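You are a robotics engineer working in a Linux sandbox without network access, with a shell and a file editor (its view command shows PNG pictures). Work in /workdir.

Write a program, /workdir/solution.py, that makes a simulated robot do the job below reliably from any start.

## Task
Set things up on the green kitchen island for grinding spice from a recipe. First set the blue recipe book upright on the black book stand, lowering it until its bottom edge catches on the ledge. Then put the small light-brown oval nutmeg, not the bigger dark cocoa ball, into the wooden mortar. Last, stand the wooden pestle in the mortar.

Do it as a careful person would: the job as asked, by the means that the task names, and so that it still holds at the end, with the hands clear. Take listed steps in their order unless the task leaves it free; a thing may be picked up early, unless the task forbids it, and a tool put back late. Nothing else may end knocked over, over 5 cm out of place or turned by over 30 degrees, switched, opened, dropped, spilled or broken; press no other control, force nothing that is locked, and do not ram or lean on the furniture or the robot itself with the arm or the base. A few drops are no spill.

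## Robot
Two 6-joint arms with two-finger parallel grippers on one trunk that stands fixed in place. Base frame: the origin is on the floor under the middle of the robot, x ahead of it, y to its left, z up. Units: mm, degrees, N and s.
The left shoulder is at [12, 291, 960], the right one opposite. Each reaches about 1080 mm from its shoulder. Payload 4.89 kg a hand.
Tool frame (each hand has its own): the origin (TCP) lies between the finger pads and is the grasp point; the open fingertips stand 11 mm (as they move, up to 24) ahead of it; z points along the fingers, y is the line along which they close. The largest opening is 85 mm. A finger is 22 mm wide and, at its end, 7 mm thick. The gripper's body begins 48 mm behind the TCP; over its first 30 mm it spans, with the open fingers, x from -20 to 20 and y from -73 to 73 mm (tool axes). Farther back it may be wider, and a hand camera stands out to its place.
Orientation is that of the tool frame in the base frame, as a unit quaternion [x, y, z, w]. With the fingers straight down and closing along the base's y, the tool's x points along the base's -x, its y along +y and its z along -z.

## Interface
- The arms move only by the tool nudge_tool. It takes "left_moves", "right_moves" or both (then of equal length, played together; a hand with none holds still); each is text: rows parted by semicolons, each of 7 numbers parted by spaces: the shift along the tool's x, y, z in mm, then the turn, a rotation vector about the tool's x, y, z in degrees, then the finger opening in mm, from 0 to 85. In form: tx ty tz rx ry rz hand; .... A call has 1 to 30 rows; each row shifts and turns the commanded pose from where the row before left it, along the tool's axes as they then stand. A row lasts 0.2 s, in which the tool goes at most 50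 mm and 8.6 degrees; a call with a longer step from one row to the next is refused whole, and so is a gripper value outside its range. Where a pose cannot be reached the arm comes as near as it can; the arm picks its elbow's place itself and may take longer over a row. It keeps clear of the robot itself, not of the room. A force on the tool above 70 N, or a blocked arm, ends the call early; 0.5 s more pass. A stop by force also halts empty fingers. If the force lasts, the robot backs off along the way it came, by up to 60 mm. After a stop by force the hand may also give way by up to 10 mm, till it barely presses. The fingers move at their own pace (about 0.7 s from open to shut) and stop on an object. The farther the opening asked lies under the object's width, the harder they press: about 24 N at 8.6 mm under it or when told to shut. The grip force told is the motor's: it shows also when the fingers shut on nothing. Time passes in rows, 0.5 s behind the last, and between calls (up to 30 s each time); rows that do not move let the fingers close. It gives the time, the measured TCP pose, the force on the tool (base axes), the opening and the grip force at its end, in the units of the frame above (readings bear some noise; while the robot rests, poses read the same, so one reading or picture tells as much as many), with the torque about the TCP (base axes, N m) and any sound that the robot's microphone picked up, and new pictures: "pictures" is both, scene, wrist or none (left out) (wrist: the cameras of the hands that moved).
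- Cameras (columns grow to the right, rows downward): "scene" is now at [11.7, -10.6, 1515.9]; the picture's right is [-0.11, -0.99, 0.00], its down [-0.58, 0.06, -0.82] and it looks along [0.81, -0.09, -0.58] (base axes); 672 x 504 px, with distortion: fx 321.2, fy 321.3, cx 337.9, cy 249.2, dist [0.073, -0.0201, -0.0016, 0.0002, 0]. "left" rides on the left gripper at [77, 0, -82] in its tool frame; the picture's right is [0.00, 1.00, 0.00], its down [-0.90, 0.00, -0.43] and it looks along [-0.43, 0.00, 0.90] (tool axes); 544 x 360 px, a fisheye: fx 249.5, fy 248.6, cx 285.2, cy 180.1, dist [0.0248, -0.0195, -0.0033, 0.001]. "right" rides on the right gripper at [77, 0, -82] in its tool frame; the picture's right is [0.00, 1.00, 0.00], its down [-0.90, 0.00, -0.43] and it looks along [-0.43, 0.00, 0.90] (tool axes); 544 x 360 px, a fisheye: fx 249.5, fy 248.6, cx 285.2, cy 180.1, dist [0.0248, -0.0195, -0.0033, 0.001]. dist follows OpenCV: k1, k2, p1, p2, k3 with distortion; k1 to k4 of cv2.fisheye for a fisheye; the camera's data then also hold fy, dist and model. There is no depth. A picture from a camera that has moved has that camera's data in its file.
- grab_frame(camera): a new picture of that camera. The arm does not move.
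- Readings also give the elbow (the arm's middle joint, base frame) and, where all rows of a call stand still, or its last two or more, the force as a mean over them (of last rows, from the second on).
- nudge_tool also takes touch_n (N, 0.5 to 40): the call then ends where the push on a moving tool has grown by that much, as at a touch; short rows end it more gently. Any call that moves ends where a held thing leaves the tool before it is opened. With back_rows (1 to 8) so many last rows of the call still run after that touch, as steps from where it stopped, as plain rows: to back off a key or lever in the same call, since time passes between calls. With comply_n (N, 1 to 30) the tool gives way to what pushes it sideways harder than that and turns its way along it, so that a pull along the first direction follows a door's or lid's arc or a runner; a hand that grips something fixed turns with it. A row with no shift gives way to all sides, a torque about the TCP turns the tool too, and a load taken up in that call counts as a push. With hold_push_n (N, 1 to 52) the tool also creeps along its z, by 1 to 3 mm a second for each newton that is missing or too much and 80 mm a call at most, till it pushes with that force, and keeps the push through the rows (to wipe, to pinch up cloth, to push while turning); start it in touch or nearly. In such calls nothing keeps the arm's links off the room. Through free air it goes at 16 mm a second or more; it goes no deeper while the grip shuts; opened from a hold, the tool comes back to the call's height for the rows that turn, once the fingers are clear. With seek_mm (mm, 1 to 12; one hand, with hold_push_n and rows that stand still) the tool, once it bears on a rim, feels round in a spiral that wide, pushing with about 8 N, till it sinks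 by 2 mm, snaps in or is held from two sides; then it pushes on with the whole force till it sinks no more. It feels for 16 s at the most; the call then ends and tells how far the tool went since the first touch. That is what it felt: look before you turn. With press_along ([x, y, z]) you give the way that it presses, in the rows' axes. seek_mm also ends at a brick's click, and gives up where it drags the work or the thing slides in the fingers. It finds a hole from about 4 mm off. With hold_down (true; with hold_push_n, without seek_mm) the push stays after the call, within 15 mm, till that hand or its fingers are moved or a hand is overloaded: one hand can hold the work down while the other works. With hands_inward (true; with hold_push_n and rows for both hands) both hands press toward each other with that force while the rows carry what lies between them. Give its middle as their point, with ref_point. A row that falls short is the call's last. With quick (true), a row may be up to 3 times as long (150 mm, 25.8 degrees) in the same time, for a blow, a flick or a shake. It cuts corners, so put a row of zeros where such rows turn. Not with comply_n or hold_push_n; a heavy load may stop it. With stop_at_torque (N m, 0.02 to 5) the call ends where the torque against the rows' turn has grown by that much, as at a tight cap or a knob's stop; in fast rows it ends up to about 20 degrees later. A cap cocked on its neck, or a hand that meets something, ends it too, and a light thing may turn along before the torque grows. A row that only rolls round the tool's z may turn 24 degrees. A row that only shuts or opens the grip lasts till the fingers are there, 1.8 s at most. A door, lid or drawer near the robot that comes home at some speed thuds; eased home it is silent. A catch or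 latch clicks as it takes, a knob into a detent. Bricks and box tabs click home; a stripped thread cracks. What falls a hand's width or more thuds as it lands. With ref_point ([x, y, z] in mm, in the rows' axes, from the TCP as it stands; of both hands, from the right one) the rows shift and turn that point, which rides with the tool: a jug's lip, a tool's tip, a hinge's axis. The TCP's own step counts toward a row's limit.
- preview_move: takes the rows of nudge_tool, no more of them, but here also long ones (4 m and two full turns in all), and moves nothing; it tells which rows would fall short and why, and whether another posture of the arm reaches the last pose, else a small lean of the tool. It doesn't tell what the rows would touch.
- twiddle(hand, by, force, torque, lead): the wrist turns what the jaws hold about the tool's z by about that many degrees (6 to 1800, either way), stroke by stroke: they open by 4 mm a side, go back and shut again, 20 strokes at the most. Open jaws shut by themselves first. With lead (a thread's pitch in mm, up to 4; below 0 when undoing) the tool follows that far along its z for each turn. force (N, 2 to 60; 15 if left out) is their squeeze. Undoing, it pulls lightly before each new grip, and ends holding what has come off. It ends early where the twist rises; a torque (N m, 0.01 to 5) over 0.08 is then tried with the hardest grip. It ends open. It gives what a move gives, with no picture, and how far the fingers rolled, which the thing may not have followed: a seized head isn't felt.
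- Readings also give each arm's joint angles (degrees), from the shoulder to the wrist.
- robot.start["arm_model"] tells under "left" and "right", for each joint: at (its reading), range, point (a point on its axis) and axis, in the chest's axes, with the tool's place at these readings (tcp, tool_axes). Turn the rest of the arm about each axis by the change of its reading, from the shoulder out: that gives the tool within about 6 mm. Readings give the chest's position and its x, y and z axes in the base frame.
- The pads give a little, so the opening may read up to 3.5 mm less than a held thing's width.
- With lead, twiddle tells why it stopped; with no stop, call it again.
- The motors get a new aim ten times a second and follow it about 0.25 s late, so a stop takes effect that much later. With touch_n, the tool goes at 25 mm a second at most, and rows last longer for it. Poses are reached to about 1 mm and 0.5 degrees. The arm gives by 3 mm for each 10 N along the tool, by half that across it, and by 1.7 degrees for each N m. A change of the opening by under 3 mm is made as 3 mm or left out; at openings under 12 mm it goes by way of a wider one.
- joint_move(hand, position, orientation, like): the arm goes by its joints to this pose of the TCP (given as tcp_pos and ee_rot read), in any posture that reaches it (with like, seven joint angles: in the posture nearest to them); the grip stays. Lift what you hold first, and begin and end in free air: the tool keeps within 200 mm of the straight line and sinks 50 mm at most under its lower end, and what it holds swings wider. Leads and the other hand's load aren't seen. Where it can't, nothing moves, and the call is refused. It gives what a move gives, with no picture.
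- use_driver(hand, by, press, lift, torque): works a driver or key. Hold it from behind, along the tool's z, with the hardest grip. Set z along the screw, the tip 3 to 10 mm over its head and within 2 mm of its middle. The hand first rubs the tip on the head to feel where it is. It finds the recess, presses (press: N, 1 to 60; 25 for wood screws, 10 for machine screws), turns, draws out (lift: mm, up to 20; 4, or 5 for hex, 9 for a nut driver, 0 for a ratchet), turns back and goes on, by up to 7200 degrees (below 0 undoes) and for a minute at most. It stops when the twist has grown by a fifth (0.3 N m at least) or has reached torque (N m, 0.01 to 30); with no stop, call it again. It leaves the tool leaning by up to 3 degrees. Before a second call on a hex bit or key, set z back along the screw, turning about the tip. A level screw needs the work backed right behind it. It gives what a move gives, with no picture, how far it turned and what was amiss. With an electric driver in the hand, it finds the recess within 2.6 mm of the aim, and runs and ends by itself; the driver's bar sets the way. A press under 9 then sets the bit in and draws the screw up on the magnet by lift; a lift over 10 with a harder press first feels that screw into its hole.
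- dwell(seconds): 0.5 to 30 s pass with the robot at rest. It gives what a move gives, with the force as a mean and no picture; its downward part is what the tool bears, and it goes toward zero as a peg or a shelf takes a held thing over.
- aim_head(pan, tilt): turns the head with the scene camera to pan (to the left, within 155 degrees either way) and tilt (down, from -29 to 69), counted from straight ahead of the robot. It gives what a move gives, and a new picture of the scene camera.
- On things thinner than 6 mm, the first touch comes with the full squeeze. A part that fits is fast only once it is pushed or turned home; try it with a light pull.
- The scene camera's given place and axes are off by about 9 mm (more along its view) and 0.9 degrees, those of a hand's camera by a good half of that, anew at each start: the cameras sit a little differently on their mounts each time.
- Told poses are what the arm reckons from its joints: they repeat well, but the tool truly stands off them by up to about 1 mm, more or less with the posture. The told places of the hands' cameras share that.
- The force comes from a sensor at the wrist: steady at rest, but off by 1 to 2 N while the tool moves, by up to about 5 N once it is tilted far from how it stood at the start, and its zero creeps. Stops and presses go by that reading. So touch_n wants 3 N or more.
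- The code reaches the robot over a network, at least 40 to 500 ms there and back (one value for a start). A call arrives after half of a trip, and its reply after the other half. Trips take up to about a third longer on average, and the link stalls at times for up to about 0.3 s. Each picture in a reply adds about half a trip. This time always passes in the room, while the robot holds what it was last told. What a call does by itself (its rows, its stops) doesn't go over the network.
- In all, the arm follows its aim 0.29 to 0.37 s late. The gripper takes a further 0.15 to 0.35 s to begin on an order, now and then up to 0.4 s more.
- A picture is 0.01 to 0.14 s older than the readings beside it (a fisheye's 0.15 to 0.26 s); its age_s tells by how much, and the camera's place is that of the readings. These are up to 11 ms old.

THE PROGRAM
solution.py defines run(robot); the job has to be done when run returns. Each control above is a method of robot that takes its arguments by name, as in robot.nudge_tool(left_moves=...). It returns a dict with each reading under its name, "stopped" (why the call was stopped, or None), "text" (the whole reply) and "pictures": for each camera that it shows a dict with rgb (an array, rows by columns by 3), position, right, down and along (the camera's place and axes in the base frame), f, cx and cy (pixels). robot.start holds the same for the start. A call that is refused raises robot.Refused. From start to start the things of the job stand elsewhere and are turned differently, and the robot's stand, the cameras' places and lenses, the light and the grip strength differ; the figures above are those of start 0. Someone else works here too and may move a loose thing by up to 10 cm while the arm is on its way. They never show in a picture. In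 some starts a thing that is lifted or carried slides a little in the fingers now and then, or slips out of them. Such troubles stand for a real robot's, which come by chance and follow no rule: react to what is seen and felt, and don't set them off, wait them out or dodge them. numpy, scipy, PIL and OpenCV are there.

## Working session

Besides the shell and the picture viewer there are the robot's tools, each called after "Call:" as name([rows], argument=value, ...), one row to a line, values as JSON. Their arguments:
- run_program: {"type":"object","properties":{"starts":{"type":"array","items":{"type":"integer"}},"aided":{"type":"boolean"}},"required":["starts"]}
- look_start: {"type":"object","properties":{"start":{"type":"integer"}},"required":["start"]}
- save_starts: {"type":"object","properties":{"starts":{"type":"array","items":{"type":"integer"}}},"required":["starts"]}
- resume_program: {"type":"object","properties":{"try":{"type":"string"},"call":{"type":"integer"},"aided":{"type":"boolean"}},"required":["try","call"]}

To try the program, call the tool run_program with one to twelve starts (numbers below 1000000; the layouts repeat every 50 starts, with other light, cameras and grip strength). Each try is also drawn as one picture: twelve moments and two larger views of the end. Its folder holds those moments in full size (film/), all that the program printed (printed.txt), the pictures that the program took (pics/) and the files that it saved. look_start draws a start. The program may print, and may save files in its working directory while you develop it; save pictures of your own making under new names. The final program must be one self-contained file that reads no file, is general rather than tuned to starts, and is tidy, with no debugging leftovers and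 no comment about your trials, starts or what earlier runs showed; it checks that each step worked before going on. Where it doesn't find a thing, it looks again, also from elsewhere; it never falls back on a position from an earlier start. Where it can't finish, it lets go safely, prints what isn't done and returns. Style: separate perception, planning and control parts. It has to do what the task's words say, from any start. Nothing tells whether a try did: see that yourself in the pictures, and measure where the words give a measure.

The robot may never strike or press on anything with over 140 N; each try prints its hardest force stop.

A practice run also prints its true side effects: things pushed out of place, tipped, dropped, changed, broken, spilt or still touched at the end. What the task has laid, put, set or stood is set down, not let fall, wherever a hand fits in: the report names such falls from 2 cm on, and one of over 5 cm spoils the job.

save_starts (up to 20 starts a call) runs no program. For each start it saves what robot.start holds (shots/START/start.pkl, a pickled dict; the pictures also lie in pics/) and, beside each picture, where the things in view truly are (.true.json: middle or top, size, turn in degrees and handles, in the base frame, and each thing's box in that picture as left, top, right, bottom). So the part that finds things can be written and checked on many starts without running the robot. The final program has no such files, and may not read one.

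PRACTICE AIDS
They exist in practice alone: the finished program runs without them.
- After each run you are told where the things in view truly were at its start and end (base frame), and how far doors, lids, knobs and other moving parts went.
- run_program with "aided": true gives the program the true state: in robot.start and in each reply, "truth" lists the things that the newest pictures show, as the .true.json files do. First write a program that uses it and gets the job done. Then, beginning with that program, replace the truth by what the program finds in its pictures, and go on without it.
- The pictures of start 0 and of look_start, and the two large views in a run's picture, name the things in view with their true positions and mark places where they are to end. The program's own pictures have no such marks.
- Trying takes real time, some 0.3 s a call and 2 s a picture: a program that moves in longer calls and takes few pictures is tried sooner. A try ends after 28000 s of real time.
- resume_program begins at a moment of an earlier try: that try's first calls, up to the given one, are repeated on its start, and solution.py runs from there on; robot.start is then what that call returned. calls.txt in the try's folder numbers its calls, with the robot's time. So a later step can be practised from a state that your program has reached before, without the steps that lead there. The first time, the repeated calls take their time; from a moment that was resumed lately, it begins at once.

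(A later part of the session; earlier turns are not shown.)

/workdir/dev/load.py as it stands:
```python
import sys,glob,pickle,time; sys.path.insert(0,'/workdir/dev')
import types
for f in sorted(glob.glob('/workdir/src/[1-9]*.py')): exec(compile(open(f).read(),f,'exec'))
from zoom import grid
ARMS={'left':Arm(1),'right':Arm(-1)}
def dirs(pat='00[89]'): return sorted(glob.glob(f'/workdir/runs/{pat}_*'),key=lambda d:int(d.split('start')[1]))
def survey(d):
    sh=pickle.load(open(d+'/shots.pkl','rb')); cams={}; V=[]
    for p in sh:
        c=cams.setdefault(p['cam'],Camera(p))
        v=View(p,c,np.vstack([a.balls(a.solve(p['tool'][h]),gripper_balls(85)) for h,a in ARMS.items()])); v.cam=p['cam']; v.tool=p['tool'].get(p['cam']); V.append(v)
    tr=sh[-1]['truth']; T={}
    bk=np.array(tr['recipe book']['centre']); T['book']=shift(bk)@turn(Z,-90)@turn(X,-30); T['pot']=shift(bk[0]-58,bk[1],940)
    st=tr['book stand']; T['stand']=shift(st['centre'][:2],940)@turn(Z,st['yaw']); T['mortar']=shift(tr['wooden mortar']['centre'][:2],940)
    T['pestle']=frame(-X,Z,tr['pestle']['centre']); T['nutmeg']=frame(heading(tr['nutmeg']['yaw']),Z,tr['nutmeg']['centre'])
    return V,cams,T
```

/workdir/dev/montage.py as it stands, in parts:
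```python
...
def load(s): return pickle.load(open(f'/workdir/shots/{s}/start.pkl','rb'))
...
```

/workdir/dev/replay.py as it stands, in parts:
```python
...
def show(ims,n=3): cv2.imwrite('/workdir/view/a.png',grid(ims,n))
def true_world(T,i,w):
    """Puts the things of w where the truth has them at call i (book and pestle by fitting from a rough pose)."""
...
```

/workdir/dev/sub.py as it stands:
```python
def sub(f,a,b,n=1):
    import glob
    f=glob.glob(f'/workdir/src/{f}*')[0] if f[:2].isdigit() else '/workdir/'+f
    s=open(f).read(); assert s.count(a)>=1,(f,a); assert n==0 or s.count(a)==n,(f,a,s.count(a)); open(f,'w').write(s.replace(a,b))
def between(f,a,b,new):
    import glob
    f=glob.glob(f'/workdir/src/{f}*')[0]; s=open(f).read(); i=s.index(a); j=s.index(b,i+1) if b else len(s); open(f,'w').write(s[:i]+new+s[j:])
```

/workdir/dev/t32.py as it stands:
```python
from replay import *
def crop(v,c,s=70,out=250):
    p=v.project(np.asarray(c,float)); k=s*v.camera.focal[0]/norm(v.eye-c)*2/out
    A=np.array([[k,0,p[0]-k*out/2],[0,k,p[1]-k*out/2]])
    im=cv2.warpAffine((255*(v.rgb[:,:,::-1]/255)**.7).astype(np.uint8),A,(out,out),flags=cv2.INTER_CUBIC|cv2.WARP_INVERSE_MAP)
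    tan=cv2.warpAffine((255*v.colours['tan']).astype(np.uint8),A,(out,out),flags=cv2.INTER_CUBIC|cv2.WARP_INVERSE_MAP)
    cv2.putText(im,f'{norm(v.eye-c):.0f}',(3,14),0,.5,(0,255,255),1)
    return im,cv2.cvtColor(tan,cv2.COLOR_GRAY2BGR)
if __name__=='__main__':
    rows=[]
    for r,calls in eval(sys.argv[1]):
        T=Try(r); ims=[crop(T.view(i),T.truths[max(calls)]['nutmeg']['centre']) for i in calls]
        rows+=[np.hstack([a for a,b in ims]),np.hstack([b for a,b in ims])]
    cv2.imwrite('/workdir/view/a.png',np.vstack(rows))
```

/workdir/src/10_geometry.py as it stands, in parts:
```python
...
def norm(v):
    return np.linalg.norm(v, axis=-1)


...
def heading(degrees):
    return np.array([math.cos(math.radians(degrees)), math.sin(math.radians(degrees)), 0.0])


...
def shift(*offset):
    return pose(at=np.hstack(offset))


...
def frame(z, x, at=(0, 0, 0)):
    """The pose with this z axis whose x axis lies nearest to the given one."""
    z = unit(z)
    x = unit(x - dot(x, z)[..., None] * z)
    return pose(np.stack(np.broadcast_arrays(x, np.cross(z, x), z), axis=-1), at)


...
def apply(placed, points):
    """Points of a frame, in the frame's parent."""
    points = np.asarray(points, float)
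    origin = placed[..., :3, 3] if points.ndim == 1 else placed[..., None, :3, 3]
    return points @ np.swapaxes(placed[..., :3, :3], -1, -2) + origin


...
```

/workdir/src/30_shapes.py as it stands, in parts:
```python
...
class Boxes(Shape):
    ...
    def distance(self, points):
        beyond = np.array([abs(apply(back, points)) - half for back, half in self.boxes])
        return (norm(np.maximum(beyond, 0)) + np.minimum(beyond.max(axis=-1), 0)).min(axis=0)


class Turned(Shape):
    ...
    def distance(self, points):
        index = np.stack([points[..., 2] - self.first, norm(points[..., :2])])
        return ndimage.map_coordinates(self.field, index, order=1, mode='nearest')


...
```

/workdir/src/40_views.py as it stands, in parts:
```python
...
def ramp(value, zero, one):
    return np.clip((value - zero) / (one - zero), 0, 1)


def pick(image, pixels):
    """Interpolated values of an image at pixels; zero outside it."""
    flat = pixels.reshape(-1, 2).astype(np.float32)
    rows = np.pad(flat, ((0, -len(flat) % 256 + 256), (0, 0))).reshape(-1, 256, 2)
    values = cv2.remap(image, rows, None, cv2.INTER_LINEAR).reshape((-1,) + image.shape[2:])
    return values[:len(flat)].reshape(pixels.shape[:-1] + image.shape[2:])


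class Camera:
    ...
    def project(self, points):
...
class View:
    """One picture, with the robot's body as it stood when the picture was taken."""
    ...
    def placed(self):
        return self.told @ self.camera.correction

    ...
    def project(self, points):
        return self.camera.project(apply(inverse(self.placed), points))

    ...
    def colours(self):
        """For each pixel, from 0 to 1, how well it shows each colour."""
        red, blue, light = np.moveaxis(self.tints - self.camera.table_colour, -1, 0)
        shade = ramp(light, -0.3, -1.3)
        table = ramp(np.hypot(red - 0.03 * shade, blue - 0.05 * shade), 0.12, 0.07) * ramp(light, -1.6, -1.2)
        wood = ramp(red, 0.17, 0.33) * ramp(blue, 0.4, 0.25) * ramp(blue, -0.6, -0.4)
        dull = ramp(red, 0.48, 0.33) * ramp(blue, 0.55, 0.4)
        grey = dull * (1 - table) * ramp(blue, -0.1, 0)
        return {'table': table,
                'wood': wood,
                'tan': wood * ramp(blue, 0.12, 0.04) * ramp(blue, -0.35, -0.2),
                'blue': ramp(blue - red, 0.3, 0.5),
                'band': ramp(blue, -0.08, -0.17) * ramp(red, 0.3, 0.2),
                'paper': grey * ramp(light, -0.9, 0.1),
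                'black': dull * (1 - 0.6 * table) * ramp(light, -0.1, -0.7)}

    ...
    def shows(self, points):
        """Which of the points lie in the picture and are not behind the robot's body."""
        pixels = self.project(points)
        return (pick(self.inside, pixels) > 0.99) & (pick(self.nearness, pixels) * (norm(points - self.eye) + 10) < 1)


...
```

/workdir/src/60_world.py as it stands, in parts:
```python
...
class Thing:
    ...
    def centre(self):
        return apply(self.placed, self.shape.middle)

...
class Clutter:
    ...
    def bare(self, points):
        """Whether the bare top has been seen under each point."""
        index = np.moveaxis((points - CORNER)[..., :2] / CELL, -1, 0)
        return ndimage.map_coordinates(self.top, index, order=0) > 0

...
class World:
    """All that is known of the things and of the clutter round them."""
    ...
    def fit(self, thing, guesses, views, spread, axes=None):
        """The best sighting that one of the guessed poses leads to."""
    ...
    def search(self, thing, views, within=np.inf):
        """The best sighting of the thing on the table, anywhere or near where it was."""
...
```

```bash
cd /workdir/dev; cat > nut.py <<'EOF'
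from replay import *
import os
np.set_printoptions(suppress=True,linewidth=170,precision=2)
FILES=sorted(glob.glob('/workdir/cache/nut_*.pkl'))
class Case:
    def __init__(s,f):
        s.name=f.split('nut_')[1][:-4]; s.D=pickle.load(open(f,'rb')); s.sets=s.D['sets']; s.V={}
    def view(s,i):
        if i not in s.V: p,c,b=s.D['V'][i]; s.V[i]=View(dict(p,rgb=cv2.imdecode(p['rgb'],1)),c,b)
        return s.V[i]
    def world(s,c=None):
        w=World(); w.clutter.full,w.clutter.top,P=s.D['w']
        for t,p in zip(w.things,P): t.placed=p; t.charted=t.sure=True
        if c:
            s.truths=s.D['truths']; pe=w.pestle.placed; true_world(s,c,w); w.pestle.placed=pe
        return w
EOF
cat > t34.py <<'EOF'
from nut import *
for f in FILES:
    K=Case(f); out=K.name
    for key in ('table','mortar'):
        c,I=K.sets[key][0]; w=K.world(c); v=min((K.view(i) for i in I),key=lambda v:norm(v.eye-w.nutmeg.centre)); n=w.nutmeg.centre
        F=frame(n-v.eye,X+Y,n); ring=lambda r:pick(v.tints,v.project(apply(F,np.array([heading(a)*r for a in range(0,360,10)]))))-v.camera.table_colour
        a,b=ring(6.5),ring(19)
        out+=f' | {key} {np.percentile(a[:,2],[10,50,90])} out {np.percentile(b[:,2],[10,50,90])}'+(f' rb {np.median(a[:,:2],0)} {np.median(b[:,:2],0)}' if key=='mortar' else '')
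    print(out)
EOF
python t34.py
```

```text
016_start0 | table [-0.94 -0.36 -0.21] out [-0.41 -0.06 -0.01] | mortar [-1.23 -0.46 -0.29] out [-1.46 -1.19 -0.98] rb [ 0.48 -0.16] [ 0.46 -0.06]
016_start10 | table [-0.44 -0.37 -0.28] out [-0.28 -0.2  -0.15] | mortar [-0.72 -0.53 -0.31] out [-1.38 -1.18 -0.99] rb [ 0.46 -0.12] [ 0.48 -0.16]
016_start11 | table [-0.75 -0.48 -0.09] out [-0.49  0.09  0.18] | mortar [-1.03 -0.69 -0.27] out [-1.61 -0.92 -0.58] rb [ 0.48 -0.11] [0.33 0.09]
016_start12 | table [-0.61 -0.38 -0.11] out [-0.18 -0.07  0.04] | mortar [-0.97 -0.79 -0.34] out [-2.43 -2.18 -1.22] rb [ 0.48 -0.09] [0.41 0.12]
016_start13 | table [-0.38 -0.17 -0.07] out [0.   0.04 0.08] | mortar [-1.27 -0.97 -0.4 ] out [-2.32 -2.12 -1.4 ] rb [ 0.48 -0.1 ] [0.43 0.14]
016_start14 | table [-0.61 -0.3  -0.09] out [-0.51  0.08  0.16] | mortar [-1.18 -0.67 -0.18] out [-1.3  -0.99 -0.8 ] rb [ 0.47 -0.09] [0.39 0.05]
016_start17 | table [-0.75 -0.41 -0.08] out [-0.52 -0.06  0.02] | mortar [-1.13 -0.79 -0.39] out [-1.59 -1.08 -0.69] rb [ 0.48 -0.09] [0.35 0.08]
016_start18 | table [-0.68 -0.43 -0.23] out [-0.52 -0.16  0.09] | mortar [-0.98 -0.59 -0.27] out [-1.3  -0.91 -0.75] rb [ 0.48 -0.09] [0.4  0.02]
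016_start2 | table [-0.57 -0.32 -0.09] out [-0.43 -0.03  0.06] | mortar [-0.96 -0.65 -0.38] out [-1.43 -1.11 -0.79] rb [ 0.49 -0.1 ] [0.37 0.06]
016_start5 | table [-0.6  -0.18  0.16] out [-0.56  0.07  0.18] | mortar [-0.96 -0.6  -0.21] out [-1.23 -0.95 -0.64] rb [ 0.46 -0.08] [0.38 0.02]
016_start8 | table [-0.54 -0.26 -0.07] out [-0.22  0.15  0.22] | mortar [-1.09 -0.57 -0.33] out [-2.33 -1.66 -1.28] rb [ 0.49 -0.12] [0.47 0.06]
016_start9 | table [-0.79 -0.49 -0.09] out [-0.4  -0.03  0.08] | mortar [-0.97 -0.62 -0.23] out [-2.34 -1.75 -0.94] rb [ 0.47 -0.12] [0.41 0.13]
017_start16 | table [-0.44 -0.18 -0.08] out [-0.26 -0.    0.12] | mortar [-2.2  -2.09 -1.24] out [-2.48 -2.26 -1.82] rb [ 0.71 -0.17] [0.41 0.12]
017_start19 | table [-0.55 -0.28  0.  ] out [-0.29  0.09  0.15] | mortar [-1.15 -0.65 -0.31] out [-1.96 -1.2  -0.72] rb [ 0.49 -0.11] [0.34 0.09]
017_start20 | table [-0.62 -0.3  -0.08] out [-0.35  0.16  0.56] | mortar [-0.64 -0.36 -0.24] out [-1.87 -1.12 -0.99] rb [ 0.47 -0.12] [ 0.5  -0.11]
017_start22 | table [-0.49 -0.3  -0.13] out [-0.39  0.05  0.17] | mortar [-0.81 -0.49 -0.25] out [-2.38 -2.18 -1.86] rb [ 0.47 -0.08] [0.41 0.14]
017_start23 | table [-0.63 -0.45 -0.14] out [-0.73 -0.64 -0.03] | mortar [-0.82 -0.65 -0.35] out [-1.7  -1.14 -0.85] rb [ 0.47 -0.07] [0.38 0.03]
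017_start24 | table [-0.68 -0.36 -0.05] out [-0.31  0.06  0.14] | mortar [-0.99 -0.67 -0.29] out [-1.53 -0.94 -0.54] rb [ 0.48 -0.08] [0.32 0.12]
017_start25 | table [-0.59 -0.36 -0.15] out [-0.29  0.03  0.1 ] | mortar [-1.05 -0.74 -0.26] out [-1.24 -0.98 -0.69] rb [ 0.49 -0.12] [0.34 0.09]
017_start26 | table [-0.52 -0.35 -0.2 ] out [-0.41 -0.01  0.07] | mortar [-1.55 -0.78 -0.56] out [-2.72 -2.51 -2.32] rb [ 0.46 -0.1 ] [0.39 0.16]
017_start27 | table [-0.31 -0.2  -0.12] out [-0.09 -0.03  0.04] | mortar [-1.21 -0.55 -0.26] out [-2.38 -2.24 -1.61] rb [ 0.47 -0.12] [0.36 0.14]
017_start28 | table [-0.62 -0.45 -0.24] out [-0.5  -0.06  0.02] | mortar [-0.57 -0.38 -0.29] out [-1.69 -1.16 -1.04] rb [ 0.47 -0.11] [ 0.51 -0.07]
017_start29 | table [-0.69 -0.49 -0.11] out [-0.64 -0.08  0.05] | mortar [-1.12 -0.71 -0.43] out [-2.57 -2.25 -1.93] rb [ 0.46 -0.1 ] [0.46 0.08]
018_start15 | table [-0.46 -0.22 -0.04] out [-0.    0.04  0.1 ] | mortar [-1.   -0.61 -0.3 ] out [-1.2  -1.06 -0.78] rb [ 0.48 -0.11] [0.36 0.06]
018_start21 | table [-0.59 -0.22 -0.15] out [-0.29 -0.03  0.03] | mortar [-1.05 -0.79 -0.33] out [-1.21 -0.94 -0.56] rb [ 0.49 -0.11] [0.32 0.11]
018_start30 | table [-0.63 -0.34 -0.07] out [-0.41 -0.14 -0.08] | mortar [-1.   -0.72 -0.24] out [-1.37 -1.09 -0.72] rb [ 0.48 -0.1 ] [0.37 0.07]
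018_start31 | table [-0.71 -0.45 -0.07] out [-0.34 -0.05  0.01] | mortar [-1.52 -0.74 -0.27] out [-1.7  -1.29 -1.12] rb [ 0.5  -0.11] [0.39 0.04]
018_start32 | table [-0.93 -0.81 -0.64] out [-0.79 -0.73 -0.69] | mortar [-1.12 -0.59 -0.39] out [-2.27 -1.41 -1.11] rb [ 0.49 -0.15] [0.4  0.09]
018_start33 | table [-0.59 -0.46 -0.1 ] out [-0.36  0.19  0.36] | mortar [-1.43 -0.62 -0.4 ] out [-2.4  -2.19 -1.39] rb [ 0.48 -0.13] [0.48 0.08]
018_start34 | table [-0.7  -0.33 -0.18] out [-0.85 -0.07  0.04] | mortar [-1.52 -0.7  -0.34] out [-2.38 -2.18 -2.03] rb [ 0.5  -0.15] [0.38 0.15]
018_start35 | table [-0.86 -0.63 -0.32] out [-0.74 -0.57 -0.06] | mortar [-0.63 -0.44 -0.24] out [-1.32 -1.12 -0.99] rb [ 0.46 -0.11] [ 0.47 -0.13]
018_start36 | table [-0.46 -0.29 -0.21] out [-0.21 -0.1   0.  ] | mortar [-1.32 -0.59 -0.18] out [-2.18 -1.35 -1.05] rb [ 0.49 -0.12] [0.44 0.04]
018_start37 | table [-0.59 -0.36 -0.2 ] out [-0.55 -0.09  0.01] | mortar [-0.86 -0.69 -0.42] out [-1.27 -1.16 -0.98] rb [ 0.47 -0.12] [0.39 0.05]
018_start38 | table [-0.51 -0.25 -0.13] out [-0.44 -0.09  0.04] | mortar [-1.06 -0.6  -0.22] out [-1.74 -0.86 -0.34] rb [ 0.49 -0.14] [0.31 0.13]
018_start39 | table [-0.63 -0.35 -0.19] out [-0.16 -0.08 -0.04] | mortar [-2.18 -1.38 -0.44] out [-2.34 -2.15 -1.42] rb [ 0.48 -0.08] [0.39 0.16]
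```

```bash
cd /workdir/dev; cat > t35.py <<'EOF'
from nut import *
from multiprocessing import Pool
old=View.colours.func
def variant(k):
    def colours(self):
        c=old(self); light=self.tints[...,2]-self.camera.table_colour[2]
        if k: c['tan']=c['tan']*(k[0]+(1-k[0])*ramp(light,k[1],k[2]))
        return c
    View.colours=cached_property(colours); View.colours.__set_name__(View,'colours')
def one(a):
    f,k=a; variant(k); K=Case(f); out=[]
    for key in ('table','mortar'):
        for c,I in K.sets[key]:
            w=K.world(c); V=[K.view(i) for i in I]; t=w.nutmeg; true=t.centre; t.placed=shift(3,-2,1*(key=='mortar'))@t.placed
            a=w.fit(t,[t.placed],V,t.freedom if key=='mortar' else t.spread)
            if key=='mortar':
                b=w.search(t,V,260); s=w.fit(t,t.host.placed@t.seats,V,t.freedom)
                out.append((K.name,key,c,a.rating,norm(a.placed[:3,3]-true),b.rating,b.seen,*(b.placed[:2,3]-w.mortar.centre[:2]),s.rating,norm(s.placed[:3,3]-true)))
            else: out.append((K.name,key,c,a.rating,norm(a.placed[:3,3]-true)))
    return out
if __name__=='__main__':
  for k in eval(sys.argv[1]):
    with Pool(2) as p: R=sum(p.map(one,[(f,k) for f in FILES],1),[])
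    T=np.array([r[3:] for r in R if r[1]=='table']); M=np.array([r[3:] for r in R if r[1]=='mortar']); q=[0,10,50,90,100]
    print(k,'\n table r',np.percentile(T[:,0],q),'err',np.percentile(T[:,1],q),'\n mortar r',np.percentile(M[:,0],q),'err',np.percentile(M[:,1],q),'\n seats r',np.percentile(M[:,6],q),'err',np.percentile(M[:,7],q),'\n false',np.percentile(M[:,2],q),'margin',np.percentile(M[:,0]-M[:,2],q),flush=True)
    if len(sys.argv)>2:
        for r in R:
            if r[1]=='mortar' and (r[5]>.35 or r[3]<.42): print('  ',r[0],r[2],np.array(r[3:]))
EOF
time python t35.py "[None,(.35,-1.3,-.5)]" v
```

```text
None 
 table r [0.52 0.61 0.74 0.79 0.8 ] err [0.38 0.57 1.23 2.   2.33] 
 mortar r [0.28 0.33 0.47 0.59 0.67] err [0.88 1.31 2.01 2.81 9.8 ] 
 seats r [0.29 0.34 0.48 0.61 0.67] err [ 0.52  1.63  2.26  3.73 38.56] 
 false [0.01 0.25 0.41 0.52 0.57] margin [-0.25 -0.09  0.06  0.3   0.48]
   016_start0 108 [  0.28   2.62   0.53  90.   194.94 -69.28   0.36   2.18]
   016_start0 110 [  0.46   3.23   0.53  90.   194.92 -69.25   0.46   3.61]
   016_start10 99 [  0.28   4.08   0.45  43.   199.81 -52.99   0.29  38.56]
   016_start13 172 [  0.59   3.39   0.51  45.   221.72 -56.16   0.61   3.77]
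   016_start17 84 [  0.33   1.69   0.01  47.   149.49  50.93   0.34   2.02]
   016_start17 86 [  0.48   2.01   0.45 123.   210.51  -2.08   0.48   2.16]
   016_start18 108 [  0.41   1.72   0.41  46.   165.    87.22   0.41   1.97]
   016_start18 110 [   0.47    2.01    0.4    44.    235.24 -117.9     0.47    2.24]
   016_start5 81 [   0.41    2.77    0.48   87.    120.25 -121.82    0.42    3.17]
   016_start9 88 [  0.42   1.29   0.4   21.   -48.97 -26.7    0.41   1.12]
   017_start16 251 [  0.55   1.7    0.43  61.   247.14 101.85   0.55   1.81]
   017_start19 111 [  0.43   1.59   0.35  69.   218.95 -56.62   0.44   1.92]
   017_start20 82 [  0.39   2.67   0.42  92.   170.67 -35.76   0.4    3.64]
   017_start22 93 [  0.67   0.88   0.47  74.   210.   112.01   0.67   0.76]
   017_start23 78 [   0.44    2.32    0.46   88.    230.49 -156.1     0.54    2.26]
   017_start25 86 [  0.48   2.06   0.48  81.   163.68  85.78   0.49   2.23]
   017_start26 78 [  0.61   2.16   0.49  48.   164.18  37.97   0.64   3.1 ]
   017_start28 79 [  0.33   9.8    0.42  48.   154.92 164.95   0.32  15.07]
   017_start29 91 [  0.47   0.99   0.36  74.   206.    57.49   0.49   0.52]
   018_start15 77 [  0.42   1.65   0.41  38.   199.98  38.86   0.44   2.06]
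   018_start15 79 [  0.34   1.49   0.47  58.   200.99  19.17   0.34   1.91]
   018_start15 81 [  0.35   2.3    0.41  38.   199.98  38.86   0.36   2.78]
   018_start15 83 [  0.37   2.56   0.45  23.   -54.95  10.07   0.38   2.39]
   018_start30 84 [  0.53   1.25   0.57  46.   184.1   90.81   0.53   1.67]
   018_start32 85 [  0.53   1.55   0.38  15.   -46.71 -26.56   0.51   4.63]
   018_start34 90 [  0.61   1.35   0.5   91.   246.18 115.66   0.62   2.31]
   018_start35 77 [  0.34   2.67   0.28  32.   -39.61 -42.06   0.35   1.94]
   018_start35 79 [  0.3    1.98   0.26  37.   -41.6  -40.41   0.32   2.47]
   018_start35 81 [  0.3    1.98   0.38  25.   -52.79  15.67   0.32   2.47]
   018_start35 83 [   0.33    2.37    0.43   85.    185.25 -113.06    0.35    3.41]
   018_start37 89 [  0.44   2.02   0.45  38.   176.29  67.05   0.44   1.7 ]
   018_start37 91 [  0.51   1.38   0.53 113.   189.57 -94.34   0.51   1.63]
   018_start38 75 [   0.61    1.05    0.54   75.    159.5  -120.23    0.62    0.88]
   018_start39 75 [  0.51   2.58   0.49  92.   229.68 -84.74   0.51   3.74]
(0.35, -1.3, -0.5) 
 table r [0.52 0.58 0.74 0.79 0.8 ] err [0.38 0.58 1.23 2.04 2.32] 
 mortar r [0.4  0.49 0.59 0.69 0.75] err [0.75 0.98 1.92 2.8  3.16] 
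 seats r [0.43 0.48 0.6  0.7  0.75] err [0.56 1.05 2.23 3.38 4.52] 
 false [0.19 0.29 0.46 0.51 0.54] margin [-0.08  0.02  0.14  0.34  0.43]
   016_start0 108 [  0.64   2.19   0.51  89.   194.8  -69.2    0.66   2.6 ]
   016_start0 110 [  0.61   3.16   0.51  89.   194.8  -69.2    0.61   3.44]
   016_start10 99 [  0.6    0.98   0.41  43.   199.88 -53.1    0.6    1.64]
   016_start13 172 [  0.69   3.06   0.49  46.   222.06 -55.85   0.7    3.3 ]
   016_start14 77 [  0.54   1.38   0.5   43.   162.91 125.85   0.56   4.52]
   016_start17 84 [  0.6    1.5    0.39  83.   210.33  -3.79   0.62   1.41]
   016_start17 86 [  0.74   1.51   0.38 121.   213.33  -1.81   0.74   1.51]
   016_start18 108 [  0.59   1.46   0.41  78.   175.19 -74.25   0.6    1.49]
   016_start18 110 [  0.64   1.89   0.37  14.    36.91 -39.03   0.64   1.95]
   016_start2 77 [  0.61   1.9    0.47  36.   153.2   68.01   0.61   2.3 ]
   016_start5 81 [   0.49    3.14    0.48   87.    120.3  -121.91    0.48    3.76]
   017_start16 251 [  0.42   1.51   0.46  62.   255.08  97.67   0.45   1.63]
   017_start19 111 [  0.57   1.12   0.36  76.   219.07 -57.     0.59   0.87]
   017_start20 82 [  0.69   2.45   0.44  92.   171.22 -35.75   0.69   2.5 ]
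   017_start22 93 [  0.74   0.75   0.48  46.   149.46  45.96   0.74   0.56]
   017_start23 78 [   0.54    1.18    0.43   73.    167.36 -105.92    0.57    1.79]
   017_start24 84 [  0.61   2.14   0.53  39.   163.47 143.95   0.61   2.55]
   017_start25 86 [  0.64   1.92   0.51  76.   171.75 -78.1    0.64   1.87]
   017_start26 78 [  0.52   2.25   0.49  48.   164.12  37.91   0.57   2.34]
   017_start28 79 [  0.59   0.83   0.44  46.   149.45 162.02   0.59   0.98]
   017_start29 91 [  0.61   0.99   0.41  65.   205.    50.55   0.63   1.75]
   018_start15 77 [  0.4    1.6    0.48  61.   200.52  21.63   0.43   1.76]
   018_start15 79 [  0.54   2.05   0.48  61.   200.52  21.63   0.55   2.31]
   018_start15 81 [  0.57   2.37   0.48  61.   200.52  21.63   0.57   2.64]
   018_start15 83 [  0.6    2.57   0.48  61.   200.52  21.63   0.61   2.79]
   018_start30 84 [  0.5    1.31   0.4   60.   195.11 -60.89   0.47   1.62]
   018_start33 125 [  0.59   2.67   0.45  76.   147.79  32.32   0.58   2.91]
   018_start34 90 [  0.71   0.97   0.53  92.   248.83 121.39   0.71   1.16]
   018_start35 77 [   0.62    1.38    0.48   81.    186.14 -112.47    0.62    1.4 ]
   018_start35 79 [   0.62    2.64    0.48   81.    186.14 -112.47    0.62    3.23]
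   018_start35 81 [   0.62    2.64    0.48   81.    186.14 -112.47    0.62    3.23]
   018_start35 83 [   0.57    3.1     0.41   80.    185.63 -112.61    0.58    3.52]
   018_start36 75 [  0.59   2.24   0.43  56.   182.14  97.44   0.6    2.55]
   018_start37 89 [  0.45   1.81   0.49  46.   175.68  66.24   0.46   1.87]
   018_start37 91 [  0.59   1.28   0.53 110.   189.85 -94.08   0.6    1.48]
   018_start38 75 [   0.6     1.22    0.54   76.    159.74 -119.99    0.61    0.87]
   018_start39 75 [  0.48   2.89   0.5   91.   229.7  -85.05   0.48   3.9 ]
real	0m56.588s
user	1m49.461s
sys	0m1.233s
```

```bash
cd /workdir/dev; python - <<'EOF'
from sub import *
sub('40',"""'tan': wood * ramp(blue, 0.12, 0.04) * ramp(blue, -0.35, -0.2),""","""'tan': wood * ramp(blue, 0.12, 0.04) * ramp(blue, -0.35, -0.2) * np.interp(light, (-1.3, -0.5), (0.35, 1)),""")
EOF
cat > t36.py <<'EOF'
from nut import *
from t32 import crop
ims=[]
for n,c in (('016_start0',108),('018_start15',77),('018_start34',90),('018_start37',91),('017_start24',84),('018_start38',75),('016_start14',77),('017_start22',93),('018_start35',77),('016_start2',77)):
    K=Case(f'/workdir/cache/nut_{n}.pkl'); I=dict(K.sets['mortar'])[c]; w=K.world(c); V=[K.view(i) for i in I]; b=w.search(w.nutmeg,V,260); p=b.placed[:3,3]
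    v=max(V,key=lambda v:v.shows(p[None])[0]/norm(v.eye-p)); im=crop(v,p)[0]; cv2.circle(im,(125,125),25,(0,0,255),1)
    cv2.putText(im,f'{b.rating:.2f} {w.clutter.bare(p[None])[0]} {w.clutter.distance(p[None])[0]:.0f}',(3,240),0,.5,(0,255,255),1); ims.append(im)
show(ims,5)
EOF
python t36.py
```

```text
(no output)
```

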